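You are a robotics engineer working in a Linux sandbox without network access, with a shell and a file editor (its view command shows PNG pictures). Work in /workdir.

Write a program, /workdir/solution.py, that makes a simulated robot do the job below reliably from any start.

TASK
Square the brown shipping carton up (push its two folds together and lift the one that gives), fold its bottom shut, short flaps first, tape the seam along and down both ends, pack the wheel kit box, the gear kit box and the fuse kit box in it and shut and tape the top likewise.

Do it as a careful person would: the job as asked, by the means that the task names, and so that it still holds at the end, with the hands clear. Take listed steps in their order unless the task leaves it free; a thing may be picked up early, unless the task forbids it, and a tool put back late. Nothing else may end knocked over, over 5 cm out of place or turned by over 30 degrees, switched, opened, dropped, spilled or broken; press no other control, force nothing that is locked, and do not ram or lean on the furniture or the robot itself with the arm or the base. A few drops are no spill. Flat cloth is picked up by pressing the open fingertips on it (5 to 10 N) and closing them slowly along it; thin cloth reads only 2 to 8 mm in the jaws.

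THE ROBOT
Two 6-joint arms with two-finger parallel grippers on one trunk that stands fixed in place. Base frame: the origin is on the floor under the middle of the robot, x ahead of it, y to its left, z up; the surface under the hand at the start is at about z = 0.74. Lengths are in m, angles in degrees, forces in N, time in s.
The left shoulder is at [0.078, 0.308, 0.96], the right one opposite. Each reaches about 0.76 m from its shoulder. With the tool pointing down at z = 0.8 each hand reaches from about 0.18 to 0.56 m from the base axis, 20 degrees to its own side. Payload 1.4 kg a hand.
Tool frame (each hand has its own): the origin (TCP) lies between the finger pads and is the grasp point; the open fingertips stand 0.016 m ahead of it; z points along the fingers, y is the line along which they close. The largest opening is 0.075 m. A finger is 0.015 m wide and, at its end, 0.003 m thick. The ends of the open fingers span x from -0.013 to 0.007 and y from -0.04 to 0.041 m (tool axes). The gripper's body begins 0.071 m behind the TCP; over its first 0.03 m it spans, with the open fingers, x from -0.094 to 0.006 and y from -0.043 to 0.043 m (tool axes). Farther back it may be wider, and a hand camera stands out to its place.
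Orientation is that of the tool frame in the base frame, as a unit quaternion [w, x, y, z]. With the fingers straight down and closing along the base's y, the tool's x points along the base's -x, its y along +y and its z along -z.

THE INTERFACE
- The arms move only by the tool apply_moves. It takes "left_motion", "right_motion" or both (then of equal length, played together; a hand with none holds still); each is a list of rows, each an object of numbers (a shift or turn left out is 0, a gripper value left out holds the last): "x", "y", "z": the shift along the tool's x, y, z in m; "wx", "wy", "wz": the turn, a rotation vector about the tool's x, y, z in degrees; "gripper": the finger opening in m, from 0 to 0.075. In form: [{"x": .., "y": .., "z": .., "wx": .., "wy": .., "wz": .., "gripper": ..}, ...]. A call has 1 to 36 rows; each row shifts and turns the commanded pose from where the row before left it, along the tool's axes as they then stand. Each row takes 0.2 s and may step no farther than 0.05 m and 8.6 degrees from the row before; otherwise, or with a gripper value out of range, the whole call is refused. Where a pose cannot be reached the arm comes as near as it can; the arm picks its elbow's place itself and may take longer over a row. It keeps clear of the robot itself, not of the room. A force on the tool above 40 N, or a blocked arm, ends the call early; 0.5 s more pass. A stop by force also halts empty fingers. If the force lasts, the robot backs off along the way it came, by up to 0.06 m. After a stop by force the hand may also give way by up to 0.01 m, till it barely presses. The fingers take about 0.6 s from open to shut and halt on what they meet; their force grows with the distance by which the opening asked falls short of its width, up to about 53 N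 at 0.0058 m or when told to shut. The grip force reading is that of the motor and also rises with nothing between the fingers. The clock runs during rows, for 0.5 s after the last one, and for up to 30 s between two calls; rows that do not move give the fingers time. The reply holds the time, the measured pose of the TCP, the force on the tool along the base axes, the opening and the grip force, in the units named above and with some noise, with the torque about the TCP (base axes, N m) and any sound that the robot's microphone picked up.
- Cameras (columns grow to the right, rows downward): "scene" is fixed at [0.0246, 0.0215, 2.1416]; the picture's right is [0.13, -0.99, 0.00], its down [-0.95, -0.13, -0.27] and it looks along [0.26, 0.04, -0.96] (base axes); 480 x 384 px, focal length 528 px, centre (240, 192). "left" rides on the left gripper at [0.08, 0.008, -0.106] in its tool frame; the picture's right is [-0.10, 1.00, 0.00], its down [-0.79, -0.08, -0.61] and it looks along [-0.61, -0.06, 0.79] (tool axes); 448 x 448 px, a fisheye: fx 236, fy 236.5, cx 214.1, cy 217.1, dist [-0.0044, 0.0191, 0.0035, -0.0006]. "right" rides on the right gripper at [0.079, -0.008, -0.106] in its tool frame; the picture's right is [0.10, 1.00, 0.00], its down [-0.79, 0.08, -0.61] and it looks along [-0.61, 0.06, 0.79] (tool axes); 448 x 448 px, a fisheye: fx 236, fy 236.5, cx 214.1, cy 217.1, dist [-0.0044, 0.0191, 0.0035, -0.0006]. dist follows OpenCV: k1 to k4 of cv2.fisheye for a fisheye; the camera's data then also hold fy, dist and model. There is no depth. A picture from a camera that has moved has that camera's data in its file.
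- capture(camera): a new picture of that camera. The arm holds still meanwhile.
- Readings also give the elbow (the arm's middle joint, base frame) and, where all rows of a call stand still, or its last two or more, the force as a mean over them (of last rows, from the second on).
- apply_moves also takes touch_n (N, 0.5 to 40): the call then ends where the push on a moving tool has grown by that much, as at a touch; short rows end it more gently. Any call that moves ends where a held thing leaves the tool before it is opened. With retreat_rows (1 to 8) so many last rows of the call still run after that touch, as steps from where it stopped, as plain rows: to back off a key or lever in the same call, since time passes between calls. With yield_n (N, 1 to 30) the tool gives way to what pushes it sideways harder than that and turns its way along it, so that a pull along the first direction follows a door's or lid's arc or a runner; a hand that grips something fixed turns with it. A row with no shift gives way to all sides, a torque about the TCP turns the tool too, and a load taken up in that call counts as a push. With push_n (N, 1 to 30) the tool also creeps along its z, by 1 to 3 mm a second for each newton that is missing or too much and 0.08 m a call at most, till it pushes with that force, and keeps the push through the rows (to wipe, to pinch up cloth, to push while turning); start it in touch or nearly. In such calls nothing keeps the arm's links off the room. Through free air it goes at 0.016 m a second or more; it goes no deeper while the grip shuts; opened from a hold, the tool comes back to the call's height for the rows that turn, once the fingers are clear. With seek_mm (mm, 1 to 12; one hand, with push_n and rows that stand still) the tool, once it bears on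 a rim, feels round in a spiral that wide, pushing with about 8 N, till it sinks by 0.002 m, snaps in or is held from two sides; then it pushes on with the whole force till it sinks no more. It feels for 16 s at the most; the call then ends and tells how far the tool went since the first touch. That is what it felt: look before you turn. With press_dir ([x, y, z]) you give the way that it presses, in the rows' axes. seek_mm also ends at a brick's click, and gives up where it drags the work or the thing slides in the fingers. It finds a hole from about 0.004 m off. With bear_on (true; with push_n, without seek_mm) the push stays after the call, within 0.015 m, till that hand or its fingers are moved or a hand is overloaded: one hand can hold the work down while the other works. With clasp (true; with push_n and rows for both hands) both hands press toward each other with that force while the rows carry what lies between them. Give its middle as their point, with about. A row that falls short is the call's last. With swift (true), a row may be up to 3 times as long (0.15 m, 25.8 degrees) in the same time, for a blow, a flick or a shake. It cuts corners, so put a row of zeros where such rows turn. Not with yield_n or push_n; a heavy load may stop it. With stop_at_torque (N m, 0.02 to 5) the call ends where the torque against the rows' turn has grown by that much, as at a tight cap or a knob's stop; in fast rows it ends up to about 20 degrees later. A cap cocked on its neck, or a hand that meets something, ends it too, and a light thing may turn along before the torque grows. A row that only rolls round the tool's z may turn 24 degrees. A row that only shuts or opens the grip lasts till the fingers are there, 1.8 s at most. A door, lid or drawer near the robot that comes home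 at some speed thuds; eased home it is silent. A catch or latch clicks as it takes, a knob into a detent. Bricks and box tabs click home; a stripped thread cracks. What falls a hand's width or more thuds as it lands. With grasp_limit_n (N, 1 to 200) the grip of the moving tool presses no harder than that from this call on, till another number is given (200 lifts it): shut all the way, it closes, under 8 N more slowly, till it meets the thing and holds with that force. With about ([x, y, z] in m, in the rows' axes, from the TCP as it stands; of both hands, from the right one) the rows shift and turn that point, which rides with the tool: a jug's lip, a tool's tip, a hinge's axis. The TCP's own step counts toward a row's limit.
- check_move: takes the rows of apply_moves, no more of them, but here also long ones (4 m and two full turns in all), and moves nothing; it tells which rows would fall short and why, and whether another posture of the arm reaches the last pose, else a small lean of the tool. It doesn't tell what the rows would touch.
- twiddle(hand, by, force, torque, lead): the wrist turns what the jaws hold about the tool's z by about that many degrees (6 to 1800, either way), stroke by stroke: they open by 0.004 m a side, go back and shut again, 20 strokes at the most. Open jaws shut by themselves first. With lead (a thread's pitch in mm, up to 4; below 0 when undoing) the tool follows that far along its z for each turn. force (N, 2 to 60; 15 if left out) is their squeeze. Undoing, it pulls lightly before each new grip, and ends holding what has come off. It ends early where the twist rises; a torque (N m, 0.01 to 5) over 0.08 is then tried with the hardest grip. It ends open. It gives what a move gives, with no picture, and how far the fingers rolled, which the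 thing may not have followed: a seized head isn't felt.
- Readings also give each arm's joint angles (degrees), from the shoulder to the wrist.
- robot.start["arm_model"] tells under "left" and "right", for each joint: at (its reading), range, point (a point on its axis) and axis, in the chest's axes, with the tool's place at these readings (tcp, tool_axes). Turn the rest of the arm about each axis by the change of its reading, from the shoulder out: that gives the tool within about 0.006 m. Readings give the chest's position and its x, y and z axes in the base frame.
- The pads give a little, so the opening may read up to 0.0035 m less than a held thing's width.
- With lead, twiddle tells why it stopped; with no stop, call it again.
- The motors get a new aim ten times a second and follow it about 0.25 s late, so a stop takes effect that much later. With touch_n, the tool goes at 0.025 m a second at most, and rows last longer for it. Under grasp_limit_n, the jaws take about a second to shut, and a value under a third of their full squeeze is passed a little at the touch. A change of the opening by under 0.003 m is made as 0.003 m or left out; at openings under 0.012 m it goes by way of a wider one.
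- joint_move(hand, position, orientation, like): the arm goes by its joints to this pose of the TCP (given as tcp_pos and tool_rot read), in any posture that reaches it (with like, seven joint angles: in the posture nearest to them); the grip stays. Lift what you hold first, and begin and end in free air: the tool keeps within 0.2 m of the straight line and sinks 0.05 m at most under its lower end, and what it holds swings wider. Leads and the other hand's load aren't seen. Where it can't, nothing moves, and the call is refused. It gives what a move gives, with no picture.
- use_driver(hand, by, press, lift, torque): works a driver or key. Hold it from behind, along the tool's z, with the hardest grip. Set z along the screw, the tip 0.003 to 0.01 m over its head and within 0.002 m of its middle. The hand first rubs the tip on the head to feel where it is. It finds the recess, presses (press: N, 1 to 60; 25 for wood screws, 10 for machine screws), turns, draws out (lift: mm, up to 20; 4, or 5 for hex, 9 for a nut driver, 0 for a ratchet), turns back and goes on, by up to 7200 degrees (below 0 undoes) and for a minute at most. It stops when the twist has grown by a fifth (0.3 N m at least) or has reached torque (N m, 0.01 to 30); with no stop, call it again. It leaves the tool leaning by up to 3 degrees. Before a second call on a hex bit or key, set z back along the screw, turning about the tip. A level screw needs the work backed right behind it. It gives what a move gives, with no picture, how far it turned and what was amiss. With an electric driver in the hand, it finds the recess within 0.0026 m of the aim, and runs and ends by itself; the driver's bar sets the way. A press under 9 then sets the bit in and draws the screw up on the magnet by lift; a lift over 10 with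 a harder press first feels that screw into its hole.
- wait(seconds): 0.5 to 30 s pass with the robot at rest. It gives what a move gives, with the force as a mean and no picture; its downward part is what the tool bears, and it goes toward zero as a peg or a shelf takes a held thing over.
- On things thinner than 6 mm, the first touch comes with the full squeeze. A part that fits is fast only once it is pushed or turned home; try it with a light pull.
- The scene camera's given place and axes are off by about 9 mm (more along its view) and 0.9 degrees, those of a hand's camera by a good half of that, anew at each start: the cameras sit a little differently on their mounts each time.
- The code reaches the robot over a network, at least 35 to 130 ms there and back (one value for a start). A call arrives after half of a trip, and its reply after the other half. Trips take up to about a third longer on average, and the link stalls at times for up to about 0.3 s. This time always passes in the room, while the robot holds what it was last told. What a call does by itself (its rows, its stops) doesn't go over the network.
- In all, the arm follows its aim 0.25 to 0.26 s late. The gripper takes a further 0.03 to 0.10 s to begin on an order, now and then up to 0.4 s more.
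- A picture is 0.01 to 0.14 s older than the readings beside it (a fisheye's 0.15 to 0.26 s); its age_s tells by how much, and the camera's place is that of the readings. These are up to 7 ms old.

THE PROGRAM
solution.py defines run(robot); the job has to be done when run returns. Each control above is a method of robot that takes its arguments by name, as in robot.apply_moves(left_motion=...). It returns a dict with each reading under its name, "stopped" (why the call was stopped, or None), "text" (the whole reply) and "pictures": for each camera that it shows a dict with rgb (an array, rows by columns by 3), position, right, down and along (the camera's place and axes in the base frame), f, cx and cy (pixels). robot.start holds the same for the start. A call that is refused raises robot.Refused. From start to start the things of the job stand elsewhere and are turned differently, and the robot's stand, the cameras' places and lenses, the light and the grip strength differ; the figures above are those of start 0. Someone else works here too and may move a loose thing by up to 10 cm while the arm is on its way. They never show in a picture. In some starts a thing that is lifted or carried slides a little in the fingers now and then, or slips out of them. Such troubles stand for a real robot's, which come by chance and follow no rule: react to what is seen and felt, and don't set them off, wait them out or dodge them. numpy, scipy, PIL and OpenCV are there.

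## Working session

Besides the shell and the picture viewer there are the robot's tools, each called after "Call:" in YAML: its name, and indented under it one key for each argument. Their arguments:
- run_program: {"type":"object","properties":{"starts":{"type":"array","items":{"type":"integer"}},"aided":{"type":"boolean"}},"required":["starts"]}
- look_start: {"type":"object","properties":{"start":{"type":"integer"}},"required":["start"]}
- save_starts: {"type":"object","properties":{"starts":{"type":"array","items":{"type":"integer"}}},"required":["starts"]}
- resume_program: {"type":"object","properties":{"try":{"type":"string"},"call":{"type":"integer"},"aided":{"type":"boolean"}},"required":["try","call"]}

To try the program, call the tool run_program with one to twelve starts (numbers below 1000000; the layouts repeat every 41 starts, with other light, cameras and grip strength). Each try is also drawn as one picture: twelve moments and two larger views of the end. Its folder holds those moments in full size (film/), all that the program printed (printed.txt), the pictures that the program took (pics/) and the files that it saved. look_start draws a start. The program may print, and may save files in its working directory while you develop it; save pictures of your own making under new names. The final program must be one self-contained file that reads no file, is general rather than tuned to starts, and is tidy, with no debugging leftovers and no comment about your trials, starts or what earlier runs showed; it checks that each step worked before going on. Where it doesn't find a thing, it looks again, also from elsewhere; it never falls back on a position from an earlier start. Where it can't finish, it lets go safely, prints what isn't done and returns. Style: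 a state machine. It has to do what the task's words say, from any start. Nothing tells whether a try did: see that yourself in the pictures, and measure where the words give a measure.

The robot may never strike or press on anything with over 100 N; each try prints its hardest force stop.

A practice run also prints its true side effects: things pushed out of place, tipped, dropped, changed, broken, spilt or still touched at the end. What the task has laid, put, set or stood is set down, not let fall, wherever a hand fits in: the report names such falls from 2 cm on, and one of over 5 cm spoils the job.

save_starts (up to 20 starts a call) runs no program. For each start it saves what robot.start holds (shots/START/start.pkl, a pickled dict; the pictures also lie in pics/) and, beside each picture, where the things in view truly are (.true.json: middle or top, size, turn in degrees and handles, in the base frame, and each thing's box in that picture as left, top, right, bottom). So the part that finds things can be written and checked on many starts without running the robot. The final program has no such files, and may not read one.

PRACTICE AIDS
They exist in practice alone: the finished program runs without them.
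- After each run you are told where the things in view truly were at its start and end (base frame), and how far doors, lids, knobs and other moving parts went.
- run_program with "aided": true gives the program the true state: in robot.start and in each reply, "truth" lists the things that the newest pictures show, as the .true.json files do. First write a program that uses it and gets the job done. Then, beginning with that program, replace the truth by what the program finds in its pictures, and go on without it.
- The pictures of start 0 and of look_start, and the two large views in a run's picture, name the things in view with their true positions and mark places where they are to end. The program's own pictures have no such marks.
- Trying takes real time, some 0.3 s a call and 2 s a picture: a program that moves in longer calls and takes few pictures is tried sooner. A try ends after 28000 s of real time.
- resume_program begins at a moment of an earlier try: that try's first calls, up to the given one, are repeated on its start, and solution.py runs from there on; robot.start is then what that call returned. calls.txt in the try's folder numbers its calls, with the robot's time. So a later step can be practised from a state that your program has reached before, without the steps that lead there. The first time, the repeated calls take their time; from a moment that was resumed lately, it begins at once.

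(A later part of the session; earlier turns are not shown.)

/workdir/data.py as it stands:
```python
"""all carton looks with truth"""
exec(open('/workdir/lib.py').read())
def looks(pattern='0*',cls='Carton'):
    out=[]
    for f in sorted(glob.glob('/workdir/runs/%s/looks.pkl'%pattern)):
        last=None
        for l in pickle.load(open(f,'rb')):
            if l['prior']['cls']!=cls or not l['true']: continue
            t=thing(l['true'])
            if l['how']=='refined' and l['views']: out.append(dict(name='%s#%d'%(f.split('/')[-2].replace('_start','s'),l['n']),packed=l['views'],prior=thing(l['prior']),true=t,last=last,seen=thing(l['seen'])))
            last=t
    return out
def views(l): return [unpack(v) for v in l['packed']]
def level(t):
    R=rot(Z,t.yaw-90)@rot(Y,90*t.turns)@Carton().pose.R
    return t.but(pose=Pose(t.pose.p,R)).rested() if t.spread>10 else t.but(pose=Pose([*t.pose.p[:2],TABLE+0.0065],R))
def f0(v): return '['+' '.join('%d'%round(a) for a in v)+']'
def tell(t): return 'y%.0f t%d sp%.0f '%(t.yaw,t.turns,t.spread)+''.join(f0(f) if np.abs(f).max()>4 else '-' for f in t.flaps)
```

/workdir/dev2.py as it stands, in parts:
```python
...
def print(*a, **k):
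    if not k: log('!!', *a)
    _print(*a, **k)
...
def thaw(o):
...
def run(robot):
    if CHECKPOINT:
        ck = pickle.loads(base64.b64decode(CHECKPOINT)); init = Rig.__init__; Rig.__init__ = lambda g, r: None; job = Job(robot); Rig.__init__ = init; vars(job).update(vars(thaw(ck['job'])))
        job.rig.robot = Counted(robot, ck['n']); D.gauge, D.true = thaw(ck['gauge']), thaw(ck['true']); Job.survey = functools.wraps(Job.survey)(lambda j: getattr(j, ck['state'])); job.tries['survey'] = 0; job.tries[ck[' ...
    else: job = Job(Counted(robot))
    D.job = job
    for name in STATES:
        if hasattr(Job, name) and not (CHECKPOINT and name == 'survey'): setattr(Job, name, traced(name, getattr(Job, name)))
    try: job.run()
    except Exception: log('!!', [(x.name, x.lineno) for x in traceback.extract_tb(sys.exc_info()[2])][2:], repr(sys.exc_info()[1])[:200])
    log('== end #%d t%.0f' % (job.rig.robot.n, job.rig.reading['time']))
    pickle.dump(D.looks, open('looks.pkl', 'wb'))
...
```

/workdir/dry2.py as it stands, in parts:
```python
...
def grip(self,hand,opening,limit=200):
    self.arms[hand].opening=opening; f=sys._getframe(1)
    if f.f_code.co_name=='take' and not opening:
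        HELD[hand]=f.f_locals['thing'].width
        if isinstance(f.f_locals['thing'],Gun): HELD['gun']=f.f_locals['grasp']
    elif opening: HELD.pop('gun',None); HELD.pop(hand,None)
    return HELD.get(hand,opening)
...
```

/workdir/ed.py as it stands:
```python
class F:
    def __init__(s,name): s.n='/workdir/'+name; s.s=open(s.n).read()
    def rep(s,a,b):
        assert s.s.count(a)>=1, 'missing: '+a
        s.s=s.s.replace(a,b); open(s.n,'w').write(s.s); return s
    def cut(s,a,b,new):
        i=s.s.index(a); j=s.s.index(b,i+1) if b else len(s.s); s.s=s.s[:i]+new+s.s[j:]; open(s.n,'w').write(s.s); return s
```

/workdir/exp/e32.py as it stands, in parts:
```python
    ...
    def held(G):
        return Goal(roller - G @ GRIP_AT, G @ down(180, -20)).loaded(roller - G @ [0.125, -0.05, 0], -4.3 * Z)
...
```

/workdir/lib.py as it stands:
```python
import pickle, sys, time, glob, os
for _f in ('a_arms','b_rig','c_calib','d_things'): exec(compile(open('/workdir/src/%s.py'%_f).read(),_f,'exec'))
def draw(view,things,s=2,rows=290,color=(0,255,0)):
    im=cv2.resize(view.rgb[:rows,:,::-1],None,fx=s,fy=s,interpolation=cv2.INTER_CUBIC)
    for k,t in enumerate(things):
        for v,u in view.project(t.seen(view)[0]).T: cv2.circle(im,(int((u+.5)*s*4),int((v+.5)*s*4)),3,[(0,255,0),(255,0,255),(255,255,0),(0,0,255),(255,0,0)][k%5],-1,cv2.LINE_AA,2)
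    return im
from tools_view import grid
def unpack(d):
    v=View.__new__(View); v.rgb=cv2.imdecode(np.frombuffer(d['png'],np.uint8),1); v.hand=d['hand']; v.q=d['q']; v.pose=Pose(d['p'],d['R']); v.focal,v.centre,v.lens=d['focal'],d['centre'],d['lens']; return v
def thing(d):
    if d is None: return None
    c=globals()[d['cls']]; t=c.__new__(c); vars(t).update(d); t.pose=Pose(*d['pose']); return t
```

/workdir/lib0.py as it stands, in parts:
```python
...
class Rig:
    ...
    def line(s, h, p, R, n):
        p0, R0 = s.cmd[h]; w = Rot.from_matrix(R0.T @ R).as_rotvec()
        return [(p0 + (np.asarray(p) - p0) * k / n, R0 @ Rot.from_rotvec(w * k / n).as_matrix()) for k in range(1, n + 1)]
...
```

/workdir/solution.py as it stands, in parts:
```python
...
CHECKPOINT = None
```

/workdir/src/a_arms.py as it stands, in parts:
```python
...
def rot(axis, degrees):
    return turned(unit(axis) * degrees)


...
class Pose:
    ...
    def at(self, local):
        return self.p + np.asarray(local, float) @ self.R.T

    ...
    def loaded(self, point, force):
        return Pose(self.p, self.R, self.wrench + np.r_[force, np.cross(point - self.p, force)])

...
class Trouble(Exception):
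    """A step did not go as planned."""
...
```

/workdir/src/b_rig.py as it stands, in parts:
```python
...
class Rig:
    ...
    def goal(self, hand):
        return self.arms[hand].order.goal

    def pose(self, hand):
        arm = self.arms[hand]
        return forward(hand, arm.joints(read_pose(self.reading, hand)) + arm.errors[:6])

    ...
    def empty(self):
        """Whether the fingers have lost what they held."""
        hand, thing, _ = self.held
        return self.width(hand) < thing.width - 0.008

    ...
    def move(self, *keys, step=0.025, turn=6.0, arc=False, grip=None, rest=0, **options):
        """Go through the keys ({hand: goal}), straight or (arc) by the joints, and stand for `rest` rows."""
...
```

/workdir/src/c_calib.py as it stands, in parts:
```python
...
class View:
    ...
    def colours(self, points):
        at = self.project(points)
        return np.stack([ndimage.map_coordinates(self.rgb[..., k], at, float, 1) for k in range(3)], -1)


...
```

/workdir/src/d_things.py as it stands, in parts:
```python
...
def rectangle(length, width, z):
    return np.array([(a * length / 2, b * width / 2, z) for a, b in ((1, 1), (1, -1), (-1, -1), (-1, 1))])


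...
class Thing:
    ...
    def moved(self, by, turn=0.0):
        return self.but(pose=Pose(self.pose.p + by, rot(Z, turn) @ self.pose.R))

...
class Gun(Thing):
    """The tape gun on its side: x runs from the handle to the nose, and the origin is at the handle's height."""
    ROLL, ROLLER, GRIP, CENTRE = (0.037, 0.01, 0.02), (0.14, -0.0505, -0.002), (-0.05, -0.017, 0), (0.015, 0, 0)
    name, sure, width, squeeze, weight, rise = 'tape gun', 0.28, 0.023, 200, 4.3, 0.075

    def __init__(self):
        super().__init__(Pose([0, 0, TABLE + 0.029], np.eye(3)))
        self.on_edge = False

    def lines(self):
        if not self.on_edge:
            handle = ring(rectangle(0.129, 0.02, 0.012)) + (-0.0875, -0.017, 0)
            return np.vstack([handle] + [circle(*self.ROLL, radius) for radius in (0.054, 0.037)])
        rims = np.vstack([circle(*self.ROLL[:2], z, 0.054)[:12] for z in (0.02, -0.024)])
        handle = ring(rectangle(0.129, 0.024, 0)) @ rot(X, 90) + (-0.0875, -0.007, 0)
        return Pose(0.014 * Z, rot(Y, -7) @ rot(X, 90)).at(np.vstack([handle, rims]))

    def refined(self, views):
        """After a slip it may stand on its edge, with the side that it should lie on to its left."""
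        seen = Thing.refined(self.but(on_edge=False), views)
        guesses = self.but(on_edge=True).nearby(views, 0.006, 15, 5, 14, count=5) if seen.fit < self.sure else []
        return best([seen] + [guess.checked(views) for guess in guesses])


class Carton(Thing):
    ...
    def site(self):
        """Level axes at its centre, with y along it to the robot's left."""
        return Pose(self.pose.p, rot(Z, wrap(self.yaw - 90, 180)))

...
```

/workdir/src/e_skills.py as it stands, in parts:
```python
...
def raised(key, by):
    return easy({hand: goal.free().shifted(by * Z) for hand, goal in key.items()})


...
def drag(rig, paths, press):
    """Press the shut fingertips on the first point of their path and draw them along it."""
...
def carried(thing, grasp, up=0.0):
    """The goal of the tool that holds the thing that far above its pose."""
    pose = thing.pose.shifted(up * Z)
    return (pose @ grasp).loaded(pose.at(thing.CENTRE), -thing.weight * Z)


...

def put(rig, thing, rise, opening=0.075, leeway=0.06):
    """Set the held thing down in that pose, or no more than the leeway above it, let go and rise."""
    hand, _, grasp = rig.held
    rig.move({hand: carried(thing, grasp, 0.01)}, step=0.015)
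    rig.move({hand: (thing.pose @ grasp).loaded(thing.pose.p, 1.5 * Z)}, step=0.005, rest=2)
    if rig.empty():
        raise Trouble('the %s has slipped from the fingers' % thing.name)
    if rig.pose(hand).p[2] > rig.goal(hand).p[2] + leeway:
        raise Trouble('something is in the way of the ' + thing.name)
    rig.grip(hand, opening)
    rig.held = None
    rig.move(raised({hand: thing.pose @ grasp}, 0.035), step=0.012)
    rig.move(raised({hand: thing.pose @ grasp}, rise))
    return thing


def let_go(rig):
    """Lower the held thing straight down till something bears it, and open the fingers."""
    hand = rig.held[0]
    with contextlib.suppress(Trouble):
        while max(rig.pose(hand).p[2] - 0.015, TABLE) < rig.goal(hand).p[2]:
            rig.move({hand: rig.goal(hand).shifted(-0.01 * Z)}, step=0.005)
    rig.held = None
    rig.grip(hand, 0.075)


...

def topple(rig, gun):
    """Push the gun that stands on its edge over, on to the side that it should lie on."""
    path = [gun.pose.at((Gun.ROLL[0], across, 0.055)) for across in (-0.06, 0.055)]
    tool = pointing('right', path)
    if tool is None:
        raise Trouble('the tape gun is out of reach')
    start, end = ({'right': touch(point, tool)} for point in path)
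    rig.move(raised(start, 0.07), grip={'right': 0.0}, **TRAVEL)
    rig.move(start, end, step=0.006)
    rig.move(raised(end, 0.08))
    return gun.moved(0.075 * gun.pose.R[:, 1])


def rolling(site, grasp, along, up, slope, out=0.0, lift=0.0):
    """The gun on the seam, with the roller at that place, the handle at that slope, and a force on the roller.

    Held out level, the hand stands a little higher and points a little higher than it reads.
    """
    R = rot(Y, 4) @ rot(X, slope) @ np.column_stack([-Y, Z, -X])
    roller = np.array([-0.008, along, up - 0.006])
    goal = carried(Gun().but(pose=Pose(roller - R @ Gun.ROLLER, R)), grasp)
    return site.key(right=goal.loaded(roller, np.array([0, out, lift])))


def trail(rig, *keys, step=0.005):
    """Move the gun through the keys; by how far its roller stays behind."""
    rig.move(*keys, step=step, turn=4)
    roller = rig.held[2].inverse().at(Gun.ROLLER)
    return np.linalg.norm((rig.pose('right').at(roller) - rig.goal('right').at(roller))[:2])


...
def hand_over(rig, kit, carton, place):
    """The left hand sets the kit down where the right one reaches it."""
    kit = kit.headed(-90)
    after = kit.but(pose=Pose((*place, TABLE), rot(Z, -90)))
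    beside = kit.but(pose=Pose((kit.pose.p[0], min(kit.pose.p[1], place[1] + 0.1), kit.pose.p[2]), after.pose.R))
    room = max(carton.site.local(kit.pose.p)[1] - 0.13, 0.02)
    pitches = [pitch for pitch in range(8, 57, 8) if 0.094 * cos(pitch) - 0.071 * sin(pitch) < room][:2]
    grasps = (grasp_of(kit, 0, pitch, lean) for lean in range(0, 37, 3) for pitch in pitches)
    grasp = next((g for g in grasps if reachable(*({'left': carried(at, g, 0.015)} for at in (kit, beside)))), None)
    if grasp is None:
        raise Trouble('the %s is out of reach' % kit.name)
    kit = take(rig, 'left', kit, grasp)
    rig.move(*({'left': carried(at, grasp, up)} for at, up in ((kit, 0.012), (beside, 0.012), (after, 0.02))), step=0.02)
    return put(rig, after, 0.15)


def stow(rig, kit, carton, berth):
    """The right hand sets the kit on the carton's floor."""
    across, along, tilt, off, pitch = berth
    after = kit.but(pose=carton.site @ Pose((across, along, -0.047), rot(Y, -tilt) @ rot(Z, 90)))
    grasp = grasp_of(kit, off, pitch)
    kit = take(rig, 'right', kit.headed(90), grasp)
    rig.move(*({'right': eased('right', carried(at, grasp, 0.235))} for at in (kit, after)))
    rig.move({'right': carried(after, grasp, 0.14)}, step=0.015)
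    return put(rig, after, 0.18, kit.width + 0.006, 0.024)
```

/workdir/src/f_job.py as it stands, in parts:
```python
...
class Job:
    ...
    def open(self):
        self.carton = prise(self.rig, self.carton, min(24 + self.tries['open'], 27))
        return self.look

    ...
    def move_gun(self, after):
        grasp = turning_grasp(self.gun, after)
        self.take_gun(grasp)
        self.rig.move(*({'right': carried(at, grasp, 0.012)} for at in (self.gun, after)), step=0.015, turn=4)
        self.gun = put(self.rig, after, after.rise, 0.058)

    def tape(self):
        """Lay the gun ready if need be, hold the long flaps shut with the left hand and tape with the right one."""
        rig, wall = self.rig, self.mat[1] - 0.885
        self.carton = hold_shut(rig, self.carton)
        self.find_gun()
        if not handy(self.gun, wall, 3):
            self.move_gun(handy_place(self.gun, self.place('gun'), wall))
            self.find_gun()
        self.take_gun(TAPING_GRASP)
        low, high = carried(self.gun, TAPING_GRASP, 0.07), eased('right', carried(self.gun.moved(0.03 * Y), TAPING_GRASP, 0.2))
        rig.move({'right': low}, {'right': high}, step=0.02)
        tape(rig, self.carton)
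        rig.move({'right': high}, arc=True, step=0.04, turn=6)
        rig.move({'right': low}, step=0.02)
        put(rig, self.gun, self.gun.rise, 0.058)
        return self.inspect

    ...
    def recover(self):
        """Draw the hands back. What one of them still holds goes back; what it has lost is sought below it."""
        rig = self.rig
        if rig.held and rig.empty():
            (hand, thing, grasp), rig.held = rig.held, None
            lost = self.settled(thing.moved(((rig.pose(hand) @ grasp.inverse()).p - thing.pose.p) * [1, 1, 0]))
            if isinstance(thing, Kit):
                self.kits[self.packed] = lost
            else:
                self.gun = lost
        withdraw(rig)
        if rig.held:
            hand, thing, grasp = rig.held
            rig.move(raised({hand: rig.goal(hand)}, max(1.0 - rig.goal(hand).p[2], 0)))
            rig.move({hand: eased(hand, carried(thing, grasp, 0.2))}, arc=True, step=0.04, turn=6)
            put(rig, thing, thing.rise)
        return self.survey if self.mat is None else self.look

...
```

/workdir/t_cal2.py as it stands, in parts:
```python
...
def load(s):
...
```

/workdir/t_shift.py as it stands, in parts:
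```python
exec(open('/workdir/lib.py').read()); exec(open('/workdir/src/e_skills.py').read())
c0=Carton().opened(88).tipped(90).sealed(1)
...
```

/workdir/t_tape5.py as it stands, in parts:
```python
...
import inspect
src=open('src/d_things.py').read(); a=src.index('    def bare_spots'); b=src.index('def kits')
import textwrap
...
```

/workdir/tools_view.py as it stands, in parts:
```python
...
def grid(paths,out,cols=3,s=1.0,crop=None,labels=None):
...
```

```bash
cd /workdir && export OMP_NUM_THREADS=1; sed -n '/== pack #2[67]/,/== pack #365/p' runs/071_start142/log.txt | grep -E '^  r car' | cut -c1-90; cat > t_in.py <<'E'
import sys,glob,pickle,json,time
exec(open('/workdir/data.py').read())
ims=[];lab=[]
for d in sorted(glob.glob('runs/'+sys.argv[1])):
  Ls=[l for l in pickle.load(open(d+'/looks.pkl','rb')) if l['prior']['cls']=='Carton' and l['how']=='refined' and l['true'] and thing(l['true']).turns==3 and max(l['true']['flaps'][1])<20]
  for l in (Ls[-1:] if len(sys.argv)<3 else Ls[int(sys.argv[2]):]):
    V=[unpack(v) for v in l['views']]; c=thing(l['seen'])
    yy=np.arange(-0.13,0.1301,0.001); xx=np.arange(-0.1,0.1001,0.001)
    for v in V[1:2] if len(sys.argv)<3 else V[:2]:
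        im=v.colours(c.site.at(np.stack(np.broadcast_arrays(xx[::-1,None],-yy[None],-0.011),-1)))[...,::-1].clip(0,255).astype(np.uint8)
        im=(255*(im/255.)**0.7).astype(np.uint8); cv2.rectangle(im,(20,25),(240,175),(0,255,0),1); cv2.line(im,(20,100),(240,100),(0,255,0),1)
        ims.append(im); lab.append('%s#%d'%(d[14:],l['n']))
grid(ims,'v/a.png',6,labels=lab)
E
python3 t_in.py '071_start142' -6
```

```text
  r car [0.460 -0.280 0.788] y91 t3 sp89 [96 90 91 90]- e[-3 5] -0 s-8 f[-1 5 7 -2] fit0.3
  r car [0.454 -0.277 0.788] y93 t3 sp89 [95 90 90 90]- e[-3 6] -1 s-8 f[1 4 5 -1] fit0.30
  r car [0.447 -0.273 0.788] y97 t3 sp89 [95 90 90 90]- e[7 -2] -1 s-4 f[-2 -1 1 1] fit0.2
  r car [0.444 -0.273 0.788] y97 t3 sp89 [90 90 90 90]- e[5 3] -0 s-2 f[2 -1 0 0] fit0.30
```

View /workdir/v/a.png

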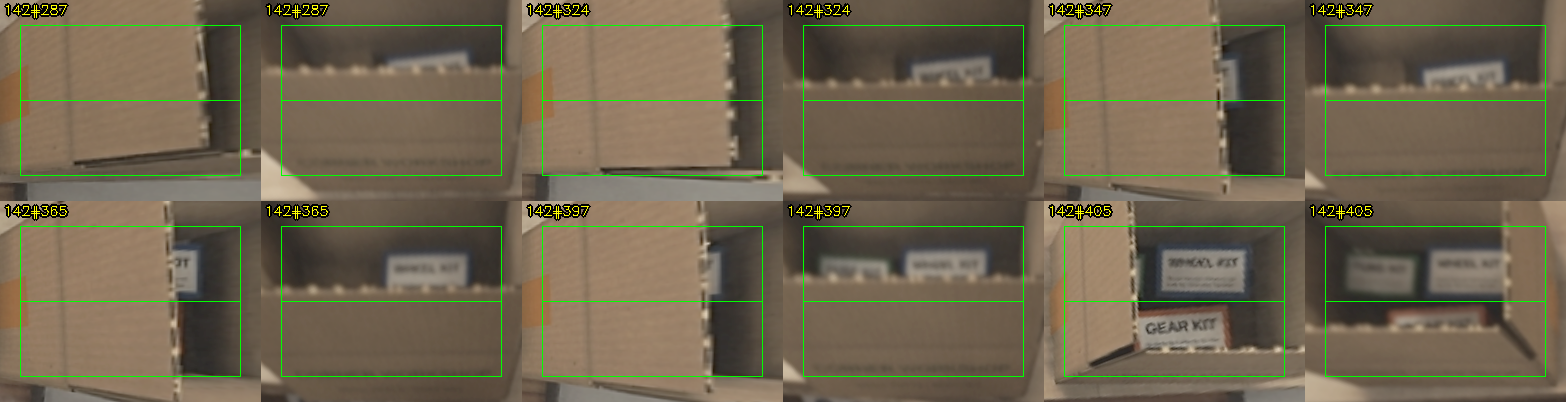

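```bash
cd /workdir && export OMP_NUM_THREADS=1; cat > e1.py <<'E'
from ed import F
F('src/d_things.py').rep("        self.on_edge = False\n","").rep("    name, sure, width, squeeze, weight, rise = 'tape gun', 0.28, 0.023, 200, 4.3, 0.075\n","    name, sure, width, squeeze, weight, rise, on_edge = 'tape gun', 0.28, 0.023, 200, 4.3, 0.075, False\n")
F('src/e_skills.py').cut('def put(rig','def let_go','''def lower(rig, thing):
    """Lower the held thing to that pose; by how much it stays above it."""
    hand, _, grasp = rig.held
    rig.move({hand: carried(thing, grasp, 0.01)}, step=0.015)
    rig.move({hand: (thing.pose @ grasp).loaded(thing.pose.p, 1.5 * Z)}, step=0.005, rest=2)
    if rig.empty():
        raise Trouble('the %s has slipped from the fingers' % thing.name)
    return rig.pose(hand).p[2] - rig.goal(hand).p[2]


def release(rig, rise, opening):
    hand = rig.held[0]
    rig.grip(hand, opening)
    here, rig.held = {hand: rig.goal(hand)}, None
    rig.move(raised(here, 0.035), step=0.012)
    rig.move(raised(here, rise))


def put(rig, thing, opening=0.075):
    """Set the held thing down in that pose, let go and rise."""
    lower(rig, thing)
    release(rig, thing.rise, opening)
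    return thing


''').rep('''    rig.held = None
    rig.grip(hand, 0.075)


def withdraw''','''    release(rig, 0.08, 0.075)


def withdraw''').rep("put(rig, after, 0.15)","put(rig, after)").rep('''    return put(rig, after, 0.18, kit.width + 0.006, 0.024)
''','''    for spot in (after, after.moved(math.copysign(0.007, across) * carton.site.R[:, 0])):
        if lower(rig, spot) < 0.024:
            release(rig, 0.18, kit.width + 0.006)
            return spot
        rig.move({'right': carried(spot, grasp, 0.055)}, step=0.015)
    raise Trouble('something is in the way of the ' + kit.name)
''').rep('''    rig.move({'right': carried(after, grasp, 0.14)}, step=0.015)
    for spot in (after, after.moved(math.copysign(0.007, across) * carton.site.R[:, 0])):
        if lower''','''    rig.move({'right': carried(after, grasp, 0.14)}, step=0.015)
    for spot in (after, after.moved(math.copysign(0.007, across) * carton.site.R[:, 0])):
        rig.move({'right': carried(spot, grasp, 0.055)}, step=0.015)
        if lower''').rep('''            return spot
        rig.move({'right': carried(spot, grasp, 0.055)}, step=0.015)
''','''            return spot
''')
F('src/f_job.py').rep("put(self.rig, after, after.rise, 0.058)","put(self.rig, after, 0.058)").rep("put(rig, self.gun, self.gun.rise, 0.058)","put(rig, self.gun, 0.058)").rep("put(rig, thing, thing.rise)","put(rig, thing)")
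E
python3 e1.py; grep -n "put(" src/*.py; grep -n "f_code" dry2.py | cut -c1-220; tail -18 src/e_skills.py
```

```text
src/e_skills.py:311:def put(rig, thing, opening=0.075):
src/e_skills.py:447:    return put(rig, after)
src/f_job.py:205:        self.gun = put(self.rig, after, 0.058)
src/f_job.py:221:        put(rig, self.gun, 0.058)
src/f_job.py:294:            put(rig, thing)
11:        if f.f_code.co_name in SK:
12:            name='%s:%d'%(f.f_code.co_name,f.f_lineno)
13:            if f.f_code.co_name=='look': return name+'<'+where.last
14:            where.last=f.f_code.co_name; return name
64:    if f.f_code.co_name=='take' and not opening:
    rig.move(*({'left': carried(at, grasp, up)} for at, up in ((kit, 0.012), (beside, 0.012), (after, 0.02))), step=0.02)
    return put(rig, after)


def stow(rig, kit, carton, berth):
    """The right hand sets the kit on the carton's floor."""
    across, along, tilt, off, pitch = berth
    after = kit.but(pose=carton.site @ Pose((across, along, -0.047), rot(Y, -tilt) @ rot(Z, 90)))
    grasp = grasp_of(kit, off, pitch)
    kit = take(rig, 'right', kit.headed(90), grasp)
    rig.move(*({'right': eased('right', carried(at, grasp, 0.235))} for at in (kit, after)))
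    rig.move({'right': carried(after, grasp, 0.14)}, step=0.015)
    for spot in (after, after.moved(math.copysign(0.007, across) * carton.site.R[:, 0])):
        rig.move({'right': carried(spot, grasp, 0.055)}, step=0.015)
        if lower(rig, spot) < 0.024:
            release(rig, 0.18, kit.width + 0.006)
            return spot
    raise Trouble('something is in the way of the ' + kit.name)
```

```bash
cd /workdir && export OMP_NUM_THREADS=1; cat > mk.sh <<'E'
#!/bin/bash
# mk.sh "dict(opts)" [ck.pkl,ck.pkl] [patch.py]  -> dev solution.py
(cat src/?_*.py dev2.py; echo "OPT = ${1:-{\}}"; echo "CHECKPOINT = ["; for c in ${2//,/ }; do echo "'$(base64 -w0 $c)',"; done; echo "]"; [ -n "$3" ] && cat $3) > solution.py
python3 -c "exec(open('solution.py').read())"; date
E
python3 - <<'E'
from ed import F
F('dev2.py').rep("ck = pickle.loads(base64.b64decode(CHECKPOINT));","ck = min((pickle.loads(base64.b64decode(c)) for c in CHECKPOINT), key=lambda c: abs(thaw(c['job']).rig.reading['time'] - robot.start['time']));")
E
grep -n "" src/e_skills.py | sed -n '/def tape(/,/def grasp_of/p' | grep -E "def tape|trail" | cut -c1-60
./mk.sh "dict(roller='tape:(11|13|18|20)\$', stop='state==\"tumble\" or (state==\"put_back\" and job.taped==2)')" runs/071_start99/ck_498.pkl,runs/071_start83/ck_191.pkl,runs/071_start91/ck_141.pkl; timeout 300 python3 dry2.py 19,2 'tape|stow|put|lower|release' | cut -c1-150 | tail
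```

```text
395:def tape(rig, carton):
403:    trail(rig, roll(-end, -0.005, 100), roll(-end, -0.00
406:    if all(trail(rig, roll(-0.11, up, 98), roll(-0.094, 
408:    if trail(rig, roll(-0.092, top, 95, -1, 6), roll(-0.
413:    if trail(rig, roll(0, top, 55, 0, 8), roll(0.04, top
415:    trail(rig, roll(0.115, top, 25, 0, 7), roll(0.125, t
419:            trail(rig, roll(end, -0.008, slope, 5))
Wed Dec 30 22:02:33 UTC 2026
tape:410                 cmd       n=2  s2:20/t1 s19:22/t1
tape:415                 cmd       n=1  s19:34/t1
stow:455                 free r    n=2  s19:8/t3 s2:22/t3
stow:456                 free r    n=2  s19:8/t3 s2:21/t3
stow:457                 free r    n=2  s19:14/t3 s2:14/t3
stow:459                 free r    n=2  s2:-5/t3 s19:-5/t3
stow:460                 free r    n=2  s19:-7/t3 s2:-6/t3
stow:461                 free r    n=2  s19:-3/t3 s2:-3/t3
tape:415                 room r    n=1  s2:3mast/t1
stow:455                 room r    n=1  s2:7kits/t3
```

Call:
resume_program:
  try: "071_start99"
  call: 498
  aided: true

```text
start 99: the program ran to its end; ended at 1309 s after 65 calls; force stops 0; side effects: none; picture: runs/072_start99/film.png
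truly, at the start (base frame, m): brown shipping carton middle [0.485, -0.179, 0.742], turned -81.0 degrees; wheel kit box middle [0.475, 0.185, 0.765], turned -90.0 degrees; brown shipping carton inside top [0.441, -0.186, 0.818], turned -81.0 degrees; gear kit box middle [0.567, 0.185, 0.768], turned -90.0 degrees; fuse kit box middle [0.387, 0.185, 0.762], turned -90.0 degrees; oak board middle [0.4, 0.44, 0.865], turned -90.0 degrees; battery lead middle [0.494, 0.623, 0.854], turned -90.0 degrees; battery lead middle [0.53, 0.623, 0.854], turned -90.0 degrees; sanding block middle [0.56, 0.4, 0.865], turned -90.0 degrees; brown shipping carton left bottom flap middle [0.395, -0.157, 0.748], turned to 0.0 degrees (shut 90.0, open 0.0); brown shipping carton front bottom flap middle [0.397, -0.193, 0.742], turned to 0.0 degrees (shut 90.0, open 0.0); brown shipping carton left wall middle [0.479, -0.144, 0.748], turned to 2.0 degrees (shut 90.0, open 0.0); brown shipping carton back bottom flap middle [0.421, -0.341, 0.751], turned to 0.0 degrees (shut 90.0, open 0.0); heat gun switch middle [0.71, 0.58, 0.9], turned to -7.0 degrees (shut -7.0, open 7.0); brown shipping carton back wall middle [0.508, -0.327, 0.751], turned to 178.0 degrees (shut 90.0, open 0.0); wax tin middle [0.7, 0.39, 0.862], turned -90.0 degrees
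truly, at the end (base frame, m): brown shipping carton middle [0.512, -0.082, 0.792], turned -48.0 degrees; brown shipping carton right top flap middle [0.505, -0.189, 0.839], turned to 90.0 degrees (shut 90.0, open 0.0); brown shipping carton right wall middle [0.531, -0.217, 0.792], turned to 89.2 degrees (shut 90.0, open 0.0); brown shipping carton back top flap middle [0.428, -0.161, 0.843], turned to 90.3 degrees (shut 90.0, open 0.0); brown shipping carton front top flap middle [0.484, -0.108, 0.843], turned to 90.3 degrees (shut 90.0, open 0.0); brown shipping carton back wall middle [0.4, -0.187, 0.792], turned to 90.8 degrees (shut 90.0, open 0.0); brown shipping carton left top flap middle [0.407, -0.079, 0.839], turned to 90.2 degrees (shut 90.0, open 0.0); brown shipping carton left wall middle [0.381, -0.052, 0.792], turned to 89.2 degrees (shut 90.0, open 0.0); red tape gun middle [0.485, -0.485, 0.769], turned 34.0 degrees; carton leaflet middle [0.739, 0.002, 0.873], turned -87.0 degrees; order board middle [0.476, 0.186, 0.744], turned -90.0 degrees
truly, parts that move: brown shipping carton left bottom flap turns from 90 (shut) to 0 (open) degrees: 0 at the start, 0 to 162.4 on the way, 89.7 at the end; brown shipping carton front bottom flap turns from 90 (shut) to 0 (open) degrees: 0 at the start, -0.6 to 90.5 on the way, 90 at the end; brown shipping carton left wall turns from 90 (shut) to 0 (open) degrees: 2 at the start, 2 to 135 on the way, 89.2 at the end; brown shipping carton back bottom flap turns from 90 (shut) to 0 (open) degrees: 0 at the start, -0.4 to 90.5 on the way, 90 at the end; heat gun switch turns from -7 (shut) to 7 (open) degrees: -7 at the start, -7 to -7 on the way, -7 at the end; brown shipping carton back wall turns from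 90 (shut) to 0 (open) degrees: 178 at the start, 45 to 178 on the way, 90.8 at the end; brown shipping carton back top flap turns from 90 (shut) to 0 (open) degrees: 0 at the start, -1.2 to 90.3 on the way, 90.3 at the end; brown shipping carton front top flap turns from 90 (shut) to 0 (open) degrees: 0 at the start, -1.4 to 90.3 on the way, 90.3 at the end
```

Call:
resume_program:
  try: "071_start83"
  call: 191
  aided: true

```text
start 83: the program ran to its end; ended at 695 s after 91 calls; force stops 0; side effects: none; picture: runs/073_start83/film.png
truly, at the start (base frame, m): brown shipping carton middle [0.371, -0.18, 0.742], turned -62.0 degrees; wheel kit box middle [0.425, 0.185, 0.765], turned -90.0 degrees; brown shipping carton inside top [0.332, -0.201, 0.818], turned -62.0 degrees; gear kit box middle [0.517, 0.185, 0.768], turned -90.0 degrees; fuse kit box middle [0.337, 0.185, 0.762], turned -90.0 degrees; brown shipping carton back bottom flap middle [0.363, -0.354, 0.751], turned to 0.0 degrees (shut 90.0, open 0.0); brown shipping carton front bottom flap middle [0.293, -0.222, 0.742], turned to 0.0 degrees (shut 90.0, open 0.0); brown shipping carton left bottom flap middle [0.28, -0.189, 0.748], turned to 0.0 degrees (shut 90.0, open 0.0); brown shipping carton back wall middle [0.442, -0.312, 0.751], turned to 178.0 degrees (shut 90.0, open 0.0); brown shipping carton left wall middle [0.355, -0.149, 0.748], turned to 2.0 degrees (shut 90.0, open 0.0); order board middle [0.425, 0.185, 0.744], turned -90.0 degrees; brown shipping carton back top flap middle [0.52, -0.271, 0.751], turned to 0.0 degrees (shut 90.0, open 0.0); brown shipping carton front top flap middle [0.449, -0.138, 0.742], turned to 0.0 degrees (shut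 90.0, open 0.0); brown shipping carton left top flap middle [0.429, -0.109, 0.748], turned to 0.0 degrees (shut 90.0, open 0.0); red tape gun middle [0.501, -0.535, 0.769], turned 10.0 degrees; oak board middle [0.35, 0.44, 0.865], turned -90.0 degrees
truly, at the end (base frame, m): brown shipping carton middle [0.384, -0.216, 0.866], turned -49.0 degrees; wheel kit box middle [0.425, 0.185, 0.765], turned -90.0 degrees; brown shipping carton inside top [0.442, -0.165, 0.911], turned -49.0 degrees; gear kit box middle [0.517, 0.185, 0.768], turned -90.0 degrees; fuse kit box middle [0.337, 0.185, 0.762], turned -90.0 degrees; brown shipping carton left bottom flap middle [0.394, -0.113, 0.907], turned to 98.7 degrees (shut 90.0, open 0.0); brown shipping carton front bottom flap middle [0.413, -0.191, 0.917], turned to 90.5 degrees (shut 90.0, open 0.0); brown shipping carton left wall middle [0.371, -0.083, 0.866], turned to 87.5 degrees (shut 90.0, open 0.0); brown shipping carton back bottom flap middle [0.475, -0.145, 0.917], turned to 90.5 degrees (shut 90.0, open 0.0); brown shipping carton right bottom flap middle [0.494, -0.223, 0.908], turned to 98.4 degrees (shut 90.0, open 0.0); brown shipping carton back wall middle [0.504, -0.12, 0.866], turned to 92.5 degrees (shut 90.0, open 0.0); brown shipping carton right wall middle [0.517, -0.252, 0.866], turned to 87.5 degrees (shut 90.0, open 0.0); brown shipping carton left top flap middle [0.371, -0.083, 0.782], turned to 0.0 degrees (shut 90.0, open 0.0); brown shipping carton front top flap middle [0.384, -0.215, 0.778], turned to 1.1 degrees (shut 90.0, open 0.0); brown shipping carton back top flap middle [0.504, -0.12, 0.778], turned to -0.6 degrees (shut 90.0, open 0.0); red tape gun middle [0.254, -0.476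, 0.785], turned 113.0 degrees
truly, parts that move: brown shipping carton back bottom flap turns from 90 (shut) to 0 (open) degrees: 0 at the start, -1.6 to 90.7 on the way, 90.5 at the end; brown shipping carton front bottom flap turns from 90 (shut) to 0 (open) degrees: 0 at the start, -1.4 to 90.5 on the way, 90.5 at the end; brown shipping carton left bottom flap turns from 90 (shut) to 0 (open) degrees: 0 at the start, 0 to 163.8 on the way, 98.7 at the end; brown shipping carton back wall turns from 90 (shut) to 0 (open) degrees: 178 at the start, 45 to 178 on the way, 92.5 at the end; brown shipping carton left wall turns from 90 (shut) to 0 (open) degrees: 2 at the start, 2 to 135 on the way, 87.5 at the end; brown shipping carton back top flap turns from 90 (shut) to 0 (open) degrees: 0 at the start, -1.2 to 1.7 on the way, -0.6 at the end; brown shipping carton front top flap turns from 90 (shut) to 0 (open) degrees: 0 at the start, -0.4 to 4.4 on the way, 1.1 at the end; brown shipping carton left top flap turns from 90 (shut) to 0 (open) degrees: 0 at the start, 0 to 0.1 on the way, 0 at the end
put_back: the tape gun stood on its edge
put_back: the tape gun stood on its edge
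put_back: the tape gun stood on its edge
put_back: the tape gun is not to be seen
put_back: the tape gun is not to be seen
put_back: the tape gun is not to be seen
put_back: the tape gun is not to be seen
put_back: the tape gun is not to be seen
Not done: packing the wheel kit box, packing the gear kit box, packing the fuse kit box, shutting and taping its top, putting the tape gun back
```

Call:
resume_program:
  try: "071_start91"
  call: 141
  aided: true

```text
start 91: the program ran to its end; ended at 516 s after 81 calls; force stops 0; side effects: none; picture: runs/074_start91/film.png
truly, at the start (base frame, m): brown shipping carton middle [0.402, -0.155, 0.742], turned -96.0 degrees; wheel kit box middle [0.425, 0.185, 0.765], turned -90.0 degrees; brown shipping carton inside top [0.358, -0.15, 0.818], turned -96.0 degrees; gear kit box middle [0.517, 0.185, 0.768], turned -90.0 degrees; fuse kit box middle [0.337, 0.185, 0.762], turned -90.0 degrees; oak board middle [0.35, 0.44, 0.865], turned -90.0 degrees; brown shipping carton back bottom flap middle [0.299, -0.295, 0.751], turned to 0.0 degrees (shut 90.0, open 0.0); brown shipping carton back wall middle [0.388, -0.304, 0.751], turned to 178.0 degrees (shut 90.0, open 0.0); sanding block middle [0.51, 0.4, 0.865], turned -90.0 degrees; battery lead middle [0.444, 0.623, 0.854], turned -90.0 degrees; brown shipping carton front bottom flap middle [0.314, -0.146, 0.742], turned to 0.0 degrees (shut 90.0, open 0.0); brown shipping carton back top flap middle [0.476, -0.313, 0.751], turned to 0.0 degrees (shut 90.0, open 0.0); battery lead middle [0.48, 0.623, 0.854], turned -90.0 degrees; brown shipping carton left bottom flap middle [0.321, -0.112, 0.748], turned to 0.0 degrees (shut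 90.0, open 0.0); brown shipping carton left wall middle [0.406, -0.12, 0.748], turned to 2.0 degrees (shut 90.0, open 0.0); brown shipping carton front top flap middle [0.491, -0.163, 0.742], turned to 0.0 degrees (shut 90.0, open 0.0)
truly, at the end (base frame, m): brown shipping carton middle [0.379, -0.208, 0.866], turned -48.0 degrees; wheel kit box middle [0.425, 0.185, 0.765], turned -90.0 degrees; brown shipping carton inside top [0.437, -0.157, 0.911], turned -48.0 degrees; gear kit box middle [0.517, 0.185, 0.768], turned -90.0 degrees; fuse kit box middle [0.337, 0.185, 0.762], turned -90.0 degrees; brown shipping carton left bottom flap middle [0.389, -0.105, 0.908], turned to 98.1 degrees (shut 90.0, open 0.0); brown shipping carton front bottom flap middle [0.408, -0.182, 0.917], turned to 90.5 degrees (shut 90.0, open 0.0); brown shipping carton left wall middle [0.365, -0.075, 0.866], turned to 87.4 degrees (shut 90.0, open 0.0); brown shipping carton back bottom flap middle [0.47, -0.136, 0.917], turned to 90.5 degrees (shut 90.0, open 0.0); brown shipping carton right bottom flap middle [0.489, -0.213, 0.908], turned to 98.0 degrees (shut 90.0, open 0.0); brown shipping carton back wall middle [0.499, -0.111, 0.866], turned to 92.6 degrees (shut 90.0, open 0.0); brown shipping carton right wall middle [0.513, -0.243, 0.866], turned to 87.4 degrees (shut 90.0, open 0.0); brown shipping carton left top flap middle [0.365, -0.076, 0.782], turned to 1.0 degrees (shut 90.0, open 0.0); brown shipping carton front top flap middle [0.38, -0.207, 0.778], turned to 0.8 degrees (shut 90.0, open 0.0); brown shipping carton back top flap middle [0.499, -0.11, 0.778], turned to -0.4 degrees (shut 90.0, open 0.0); brown shipping carton right top flap middle [0.513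, -0.243, 0.782], turned to -0.0 degrees (shut 90.0, open 0.0)
truly, parts that move: brown shipping carton back bottom flap turns from 90 (shut) to 0 (open) degrees: 0 at the start, -2.7 to 90.5 on the way, 90.5 at the end; brown shipping carton back wall turns from 90 (shut) to 0 (open) degrees: 178 at the start, 45 to 178 on the way, 92.6 at the end; brown shipping carton front bottom flap turns from 90 (shut) to 0 (open) degrees: 0 at the start, 0 to 90.5 on the way, 90.5 at the end; brown shipping carton back top flap turns from 90 (shut) to 0 (open) degrees: 0 at the start, -0.7 to 1.4 on the way, -0.4 at the end; brown shipping carton left bottom flap turns from 90 (shut) to 0 (open) degrees: 0 at the start, 0 to 162.5 on the way, 98.1 at the end; brown shipping carton left wall turns from 90 (shut) to 0 (open) degrees: 2 at the start, 2 to 135 on the way, 87.4 at the end; brown shipping carton front top flap turns from 90 (shut) to 0 (open) degrees: 0 at the start, -1.2 to 4.6 on the way, 0.8 at the end; brown shipping carton left top flap turns from 90 (shut) to 0 (open) degrees: 0 at the start, 0 to 1 on the way, 1 at the end
```

```bash
cd /workdir && export OMP_NUM_THREADS=1; grep -E 'roller|tape \[|tape:11 ' runs/072_start99/log.txt runs/074_start91/log.txt -h | cut -c1-110; grep -E '^  r tap|topple' runs/073_start83/log.txt | sed 's/^ *\. //;s/^ *//' | cut -c1-110 | head -14; python3 - <<'E'
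import glob,cv2,numpy as np,pickle
exec(open('/workdir/data.py').read())
L=[l for l in pickle.load(open('runs/073_start83/looks.pkl','rb')) if l['prior']['cls']=='Gun' and l['how']=='refined']
print([l['n'] for l in L])
cv2.imwrite('v/a.png',np.hstack([unpack(l['views'][-1]).rgb[:260,30:400,::-1][::-1,::-1] for l in [L[0],L[1],L[2],L[3]]]))
E
```

```text
  . #527 tape:11 r p[0.552 -0.234 1.029] e[5 -6 2] er[-1 -1 0] F[8 -2 -1] ff[0 0 -4] g22
   roller tape:11 true [-4 -108 66] est [-6 -106 63] axis [-4 1] car [3 0 0] -0
  . #529 tape:11 r p[0.548 -0.229 1.031] e[0 -1 -3] er[1 1 0] F[8 -3 -1] ff[0 0 -4] g22
   roller tape:11 true [-8 -94 70] est [-10 -91 67] axis [-4 2] car [3 0 0] -0
   roller tape:13 true [6 -59 66] est [4 -59 66] axis [0 0] car [3 0 0] -0
   roller tape:18 true [-6 75 63] est [-10 72 68] axis [0 1] car [2 0 0] -0
   roller tape:20 true [-3 130 -15] est [-8 123 -13] axis [0 2] car [3 -6 0] 1
   roller tape:13 true [-81 -350 46] est [-70 -357 50] axis [0 57] car [3 -6 0] 1
  tape [0] rsrrrrrrrrrrrsrs
  . #170 tape:11 r p[0.542 -0.245 1.110] e[-3 0 4] er[0 0 0] F[7 -4 2] ff[0 0 -4] g22
   roller tape:11 true [-2 -96 68] est [-10 -94 65] axis [-2 0] car [1 1 -1] -0
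   roller tape:13 true [5 -57 66] est [-1 -55 67] axis [1 -1] car [1 1 -1] -0
   roller tape:18 true [-13 64 66] est [-19 68 66] axis [1 2] car [-1 1 -1] -1
   roller tape:20 true [-1 127 -12] est [-5 123 -11] axis [3 1] car [4 -8 -1] 3
   roller tape:13 true [-88 -325 -37] est [-72 -336 -35] axis [0 57] car [3 -8 -1] 3
  tape [0] rrrrrrrrrrrrs
r tap [0.449 -0.512 0.782] y46 tilt90 e[2 -1] 0 fit0.53
#208 topple:7 r p[0.524 -0.532 0.899] e[5 -4 9] er[-1 -1 0] F[-5 3 -1] ff[0 0 0] g0
#209 topple:8 r p[0.439 -0.451 0.818] e[3 -3 -2] er[0 0 0] F[5 -3 0] ff[0 0 0] g0
#210 topple:9 r p[0.442 -0.450 0.897] e[6 -1 -3] er[-1 -1 0] F[0 0 -3] ff[0 0 0] g0
r tap [0.386 -0.468 0.782] y73 tilt90 e[4 -2] 0 fit0.49
#217 topple:7 r p[0.457 -0.455 0.890] e[0 -3 0] er[-1 0 0] F[-7 3 -2] ff[0 0 0] g0
#218 topple:8 r p[0.355 -0.421 0.818] e[7 -3 -2] er[-1 0 0] F[5 -2 0] ff[0 0 0] g0
#219 topple:9 r p[0.355 -0.422 0.898] e[7 -4 -2] er[-1 -1 0] F[0 1 -3] ff[0 0 0] g0
r tap [0.316 -0.457 0.782] y98 tilt90 e[5 1] -0 fit0.38
#226 topple:7 r p[0.372 -0.411 0.889] e[-3 1 -1] er[0 1 0] F[2 0 2] ff[0 0 0] g0
#227 topple:8 r p[0.269 -0.431 0.820] e[8 -4 0] er[0 -1 0] F[4 -1 0] ff[0 0 0] g0
#228 topple:9 r p[0.268 -0.431 0.902] e[7 -4 2] er[0 -2 0] F[1 1 -2] ff[0 0 0] g0
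r tap [0.265 -0.466 0.781] y115 tilt77 e[-31 7] -17 fit0.20
r tap [0.265 -0.466 0.781] y115 tilt77 e[-19 13] -5 fit0.16
[207, 216, 225, 234, 236, 238, 244, 246, 248, 254, 256, 258, 264, 266, 268, 274, 276, 278]
```

View /workdir/v/a.png

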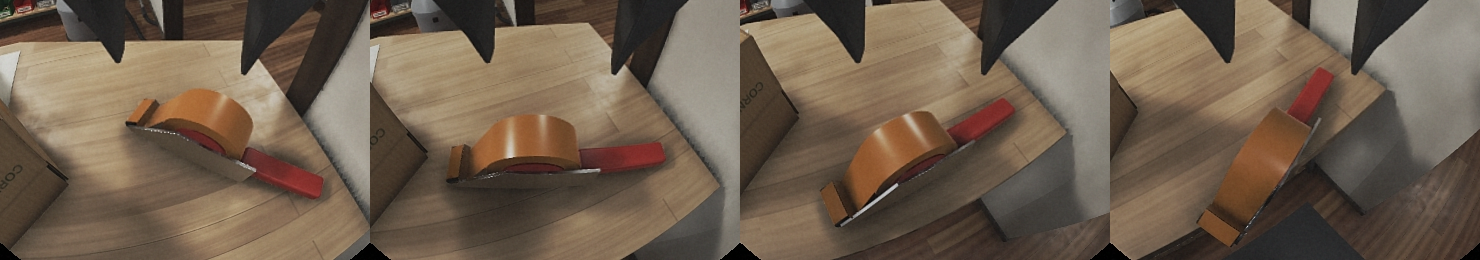

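```bash
cd /workdir && export OMP_NUM_THREADS=1; cat > e1.py <<'E'
from ed import F
F('src/e_skills.py').cut('def topple','def rolling','''def topple(rig, gun):
    """Tip the gun that stands on its edge over by the top of its roll, on to the side that it should lie on."""
    edge = np.array([Gun.ROLL[0], 0.029, -0.029])
    drag(rig, {'right': [gun.pose.at(edge + rot(X, -angle) @ (0, -0.02, 0.11)) for angle in np.linspace(0, 48, 5)]}, 5)
    return gun.moved(0.075 * gun.pose.R[:, 1])


''')
E
python3 e1.py; ./mk.sh "dict(stop='state==\"tumble\" or job.tries[\"put_back\"]>3')" runs/071_start83/ck_191.pkl
```

```text
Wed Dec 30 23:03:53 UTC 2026
```

Call:
resume_program:
  try: "071_start83"
  call: 191
  aided: true

```text
start 83: the program ran to its end; ended at 538 s after 41 calls; force stops 0; side effects: none; picture: runs/075_start83/film.png
truly, at the start (base frame, m): brown shipping carton middle [0.371, -0.18, 0.742], turned -62.0 degrees; wheel kit box middle [0.425, 0.185, 0.765], turned -90.0 degrees; brown shipping carton inside top [0.332, -0.201, 0.818], turned -62.0 degrees; gear kit box middle [0.517, 0.185, 0.768], turned -90.0 degrees; fuse kit box middle [0.337, 0.185, 0.762], turned -90.0 degrees; brown shipping carton back bottom flap middle [0.363, -0.354, 0.751], turned to 0.0 degrees (shut 90.0, open 0.0); brown shipping carton front bottom flap middle [0.293, -0.222, 0.742], turned to 0.0 degrees (shut 90.0, open 0.0); brown shipping carton left bottom flap middle [0.28, -0.189, 0.748], turned to 0.0 degrees (shut 90.0, open 0.0); brown shipping carton back wall middle [0.442, -0.312, 0.751], turned to 178.0 degrees (shut 90.0, open 0.0); brown shipping carton left wall middle [0.355, -0.149, 0.748], turned to 2.0 degrees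 (shut 90.0, open 0.0); order board middle [0.425, 0.185, 0.744], turned -90.0 degrees; brown shipping carton back top flap middle [0.52, -0.271, 0.751], turned to 0.0 degrees (shut 90.0, open 0.0); brown shipping carton front top flap middle [0.449, -0.138, 0.742], turned to 0.0 degrees (shut 90.0, open 0.0); brown shipping carton left top flap middle [0.429, -0.109, 0.748], turned to 0.0 degrees (shut 90.0, open 0.0); red tape gun middle [0.501, -0.535, 0.769], turned 10.0 degrees; oak board middle [0.35, 0.44, 0.865], turned -90.0 degrees
truly, at the end (base frame, m): brown shipping carton middle [0.384, -0.216, 0.866], turned -49.0 degrees; wheel kit box middle [0.425, 0.185, 0.765], turned -90.0 degrees; brown shipping carton inside top [0.442, -0.165, 0.911], turned -49.0 degrees; gear kit box middle [0.517, 0.185, 0.768], turned -90.0 degrees; fuse kit box middle [0.337, 0.185, 0.762], turned -90.0 degrees; brown shipping carton left bottom flap middle [0.394, -0.113, 0.907], turned to 98.7 degrees (shut 90.0, open 0.0); brown shipping carton front bottom flap middle [0.413, -0.191, 0.917], turned to 90.5 degrees (shut 90.0, open 0.0); brown shipping carton left wall middle [0.371, -0.083, 0.866], turned to 87.5 degrees (shut 90.0, open 0.0); brown shipping carton back bottom flap middle [0.475, -0.145, 0.917], turned to 90.5 degrees (shut 90.0, open 0.0); brown shipping carton right bottom flap middle [0.494, -0.223, 0.908], turned to 98.4 degrees (shut 90.0, open 0.0); brown shipping carton back wall middle [0.504, -0.12, 0.866], turned to 92.5 degrees (shut 90.0, open 0.0); brown shipping carton right wall middle [0.517, -0.252, 0.866], turned to 87.5 degrees (shut 90.0, open 0.0); brown shipping carton left top flap middle [0.371, -0.083, 0.782], turned to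 0.0 degrees (shut 90.0, open 0.0); brown shipping carton front top flap middle [0.384, -0.215, 0.778], turned to 1.1 degrees (shut 90.0, open 0.0); brown shipping carton back top flap middle [0.504, -0.12, 0.778], turned to -0.6 degrees (shut 90.0, open 0.0); brown shipping carton right top flap middle [0.517, -0.253, 0.782], turned to 0.0 degrees (shut 90.0, open 0.0)
truly, parts that move: brown shipping carton back bottom flap turns from 90 (shut) to 0 (open) degrees: 0 at the start, 0 to 90.5 on the way, 90.5 at the end; brown shipping carton front bottom flap turns from 90 (shut) to 0 (open) degrees: 0 at the start, 0 to 90.5 on the way, 90.5 at the end; brown shipping carton left bottom flap turns from 90 (shut) to 0 (open) degrees: 0 at the start, 0 to 98.7 on the way, 98.7 at the end; brown shipping carton back wall turns from 90 (shut) to 0 (open) degrees: 178 at the start, 92.5 to 178 on the way, 92.5 at the end; brown shipping carton left wall turns from 90 (shut) to 0 (open) degrees: 2 at the start, 2 to 87.5 on the way, 87.5 at the end; brown shipping carton back top flap turns from 90 (shut) to 0 (open) degrees: 0 at the start, -0.6 to 0 on the way, -0.6 at the end; brown shipping carton front top flap turns from 90 (shut) to 0 (open) degrees: 0 at the start, 0 to 1.1 on the way, 1.1 at the end; brown shipping carton left top flap turns from 90 (shut) to 0 (open) degrees: 0 at the start, 0 to 0 on the way, 0 at the end
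put_back: the tape gun stood on its edge
```

```bash
cd /workdir && grep -E '^  r tap|drag|!!|>>|^==' runs/075_start83/log.txt | sed 's/^ *\. //;s/^ *//' | cut -c1-110 | head -24
```

```text
== recover #191 t456
== inspect #198 t470
== put_back #205 t486
r tap [0.449 -0.512 0.782] y46 tilt90 e[2 -1] 0 fit0.54
#208 drag:7 r p[0.465 -0.477 0.894] e[-5 3 -2] er[0 1 0] F[1 0 2] ff[0 0 0] g0
#209 drag:8 r p[0.378 -0.405 0.803] e[-28 13 -21] er[3 6 0] F[6 -3 -1] ff[2 -2 6] g0
#210 drag:9 r p[0.410 -0.419 0.884] e[4 -1 0] er[0 -1 0] F[0 1 -3] ff[0 0 0] g0
!! put_back: the tape gun stood on its edge
== recover #210 t499
== put_back #214 t504
r tap [0.412 -0.482 0.765] y51 e[2 -1] -0 fit0.77
== put_back #227 t531
r tap [0.508 -0.519 0.765] y10 e[2 0] 1 fit0.73
== tumble #232 t537
== end #232 t537
```

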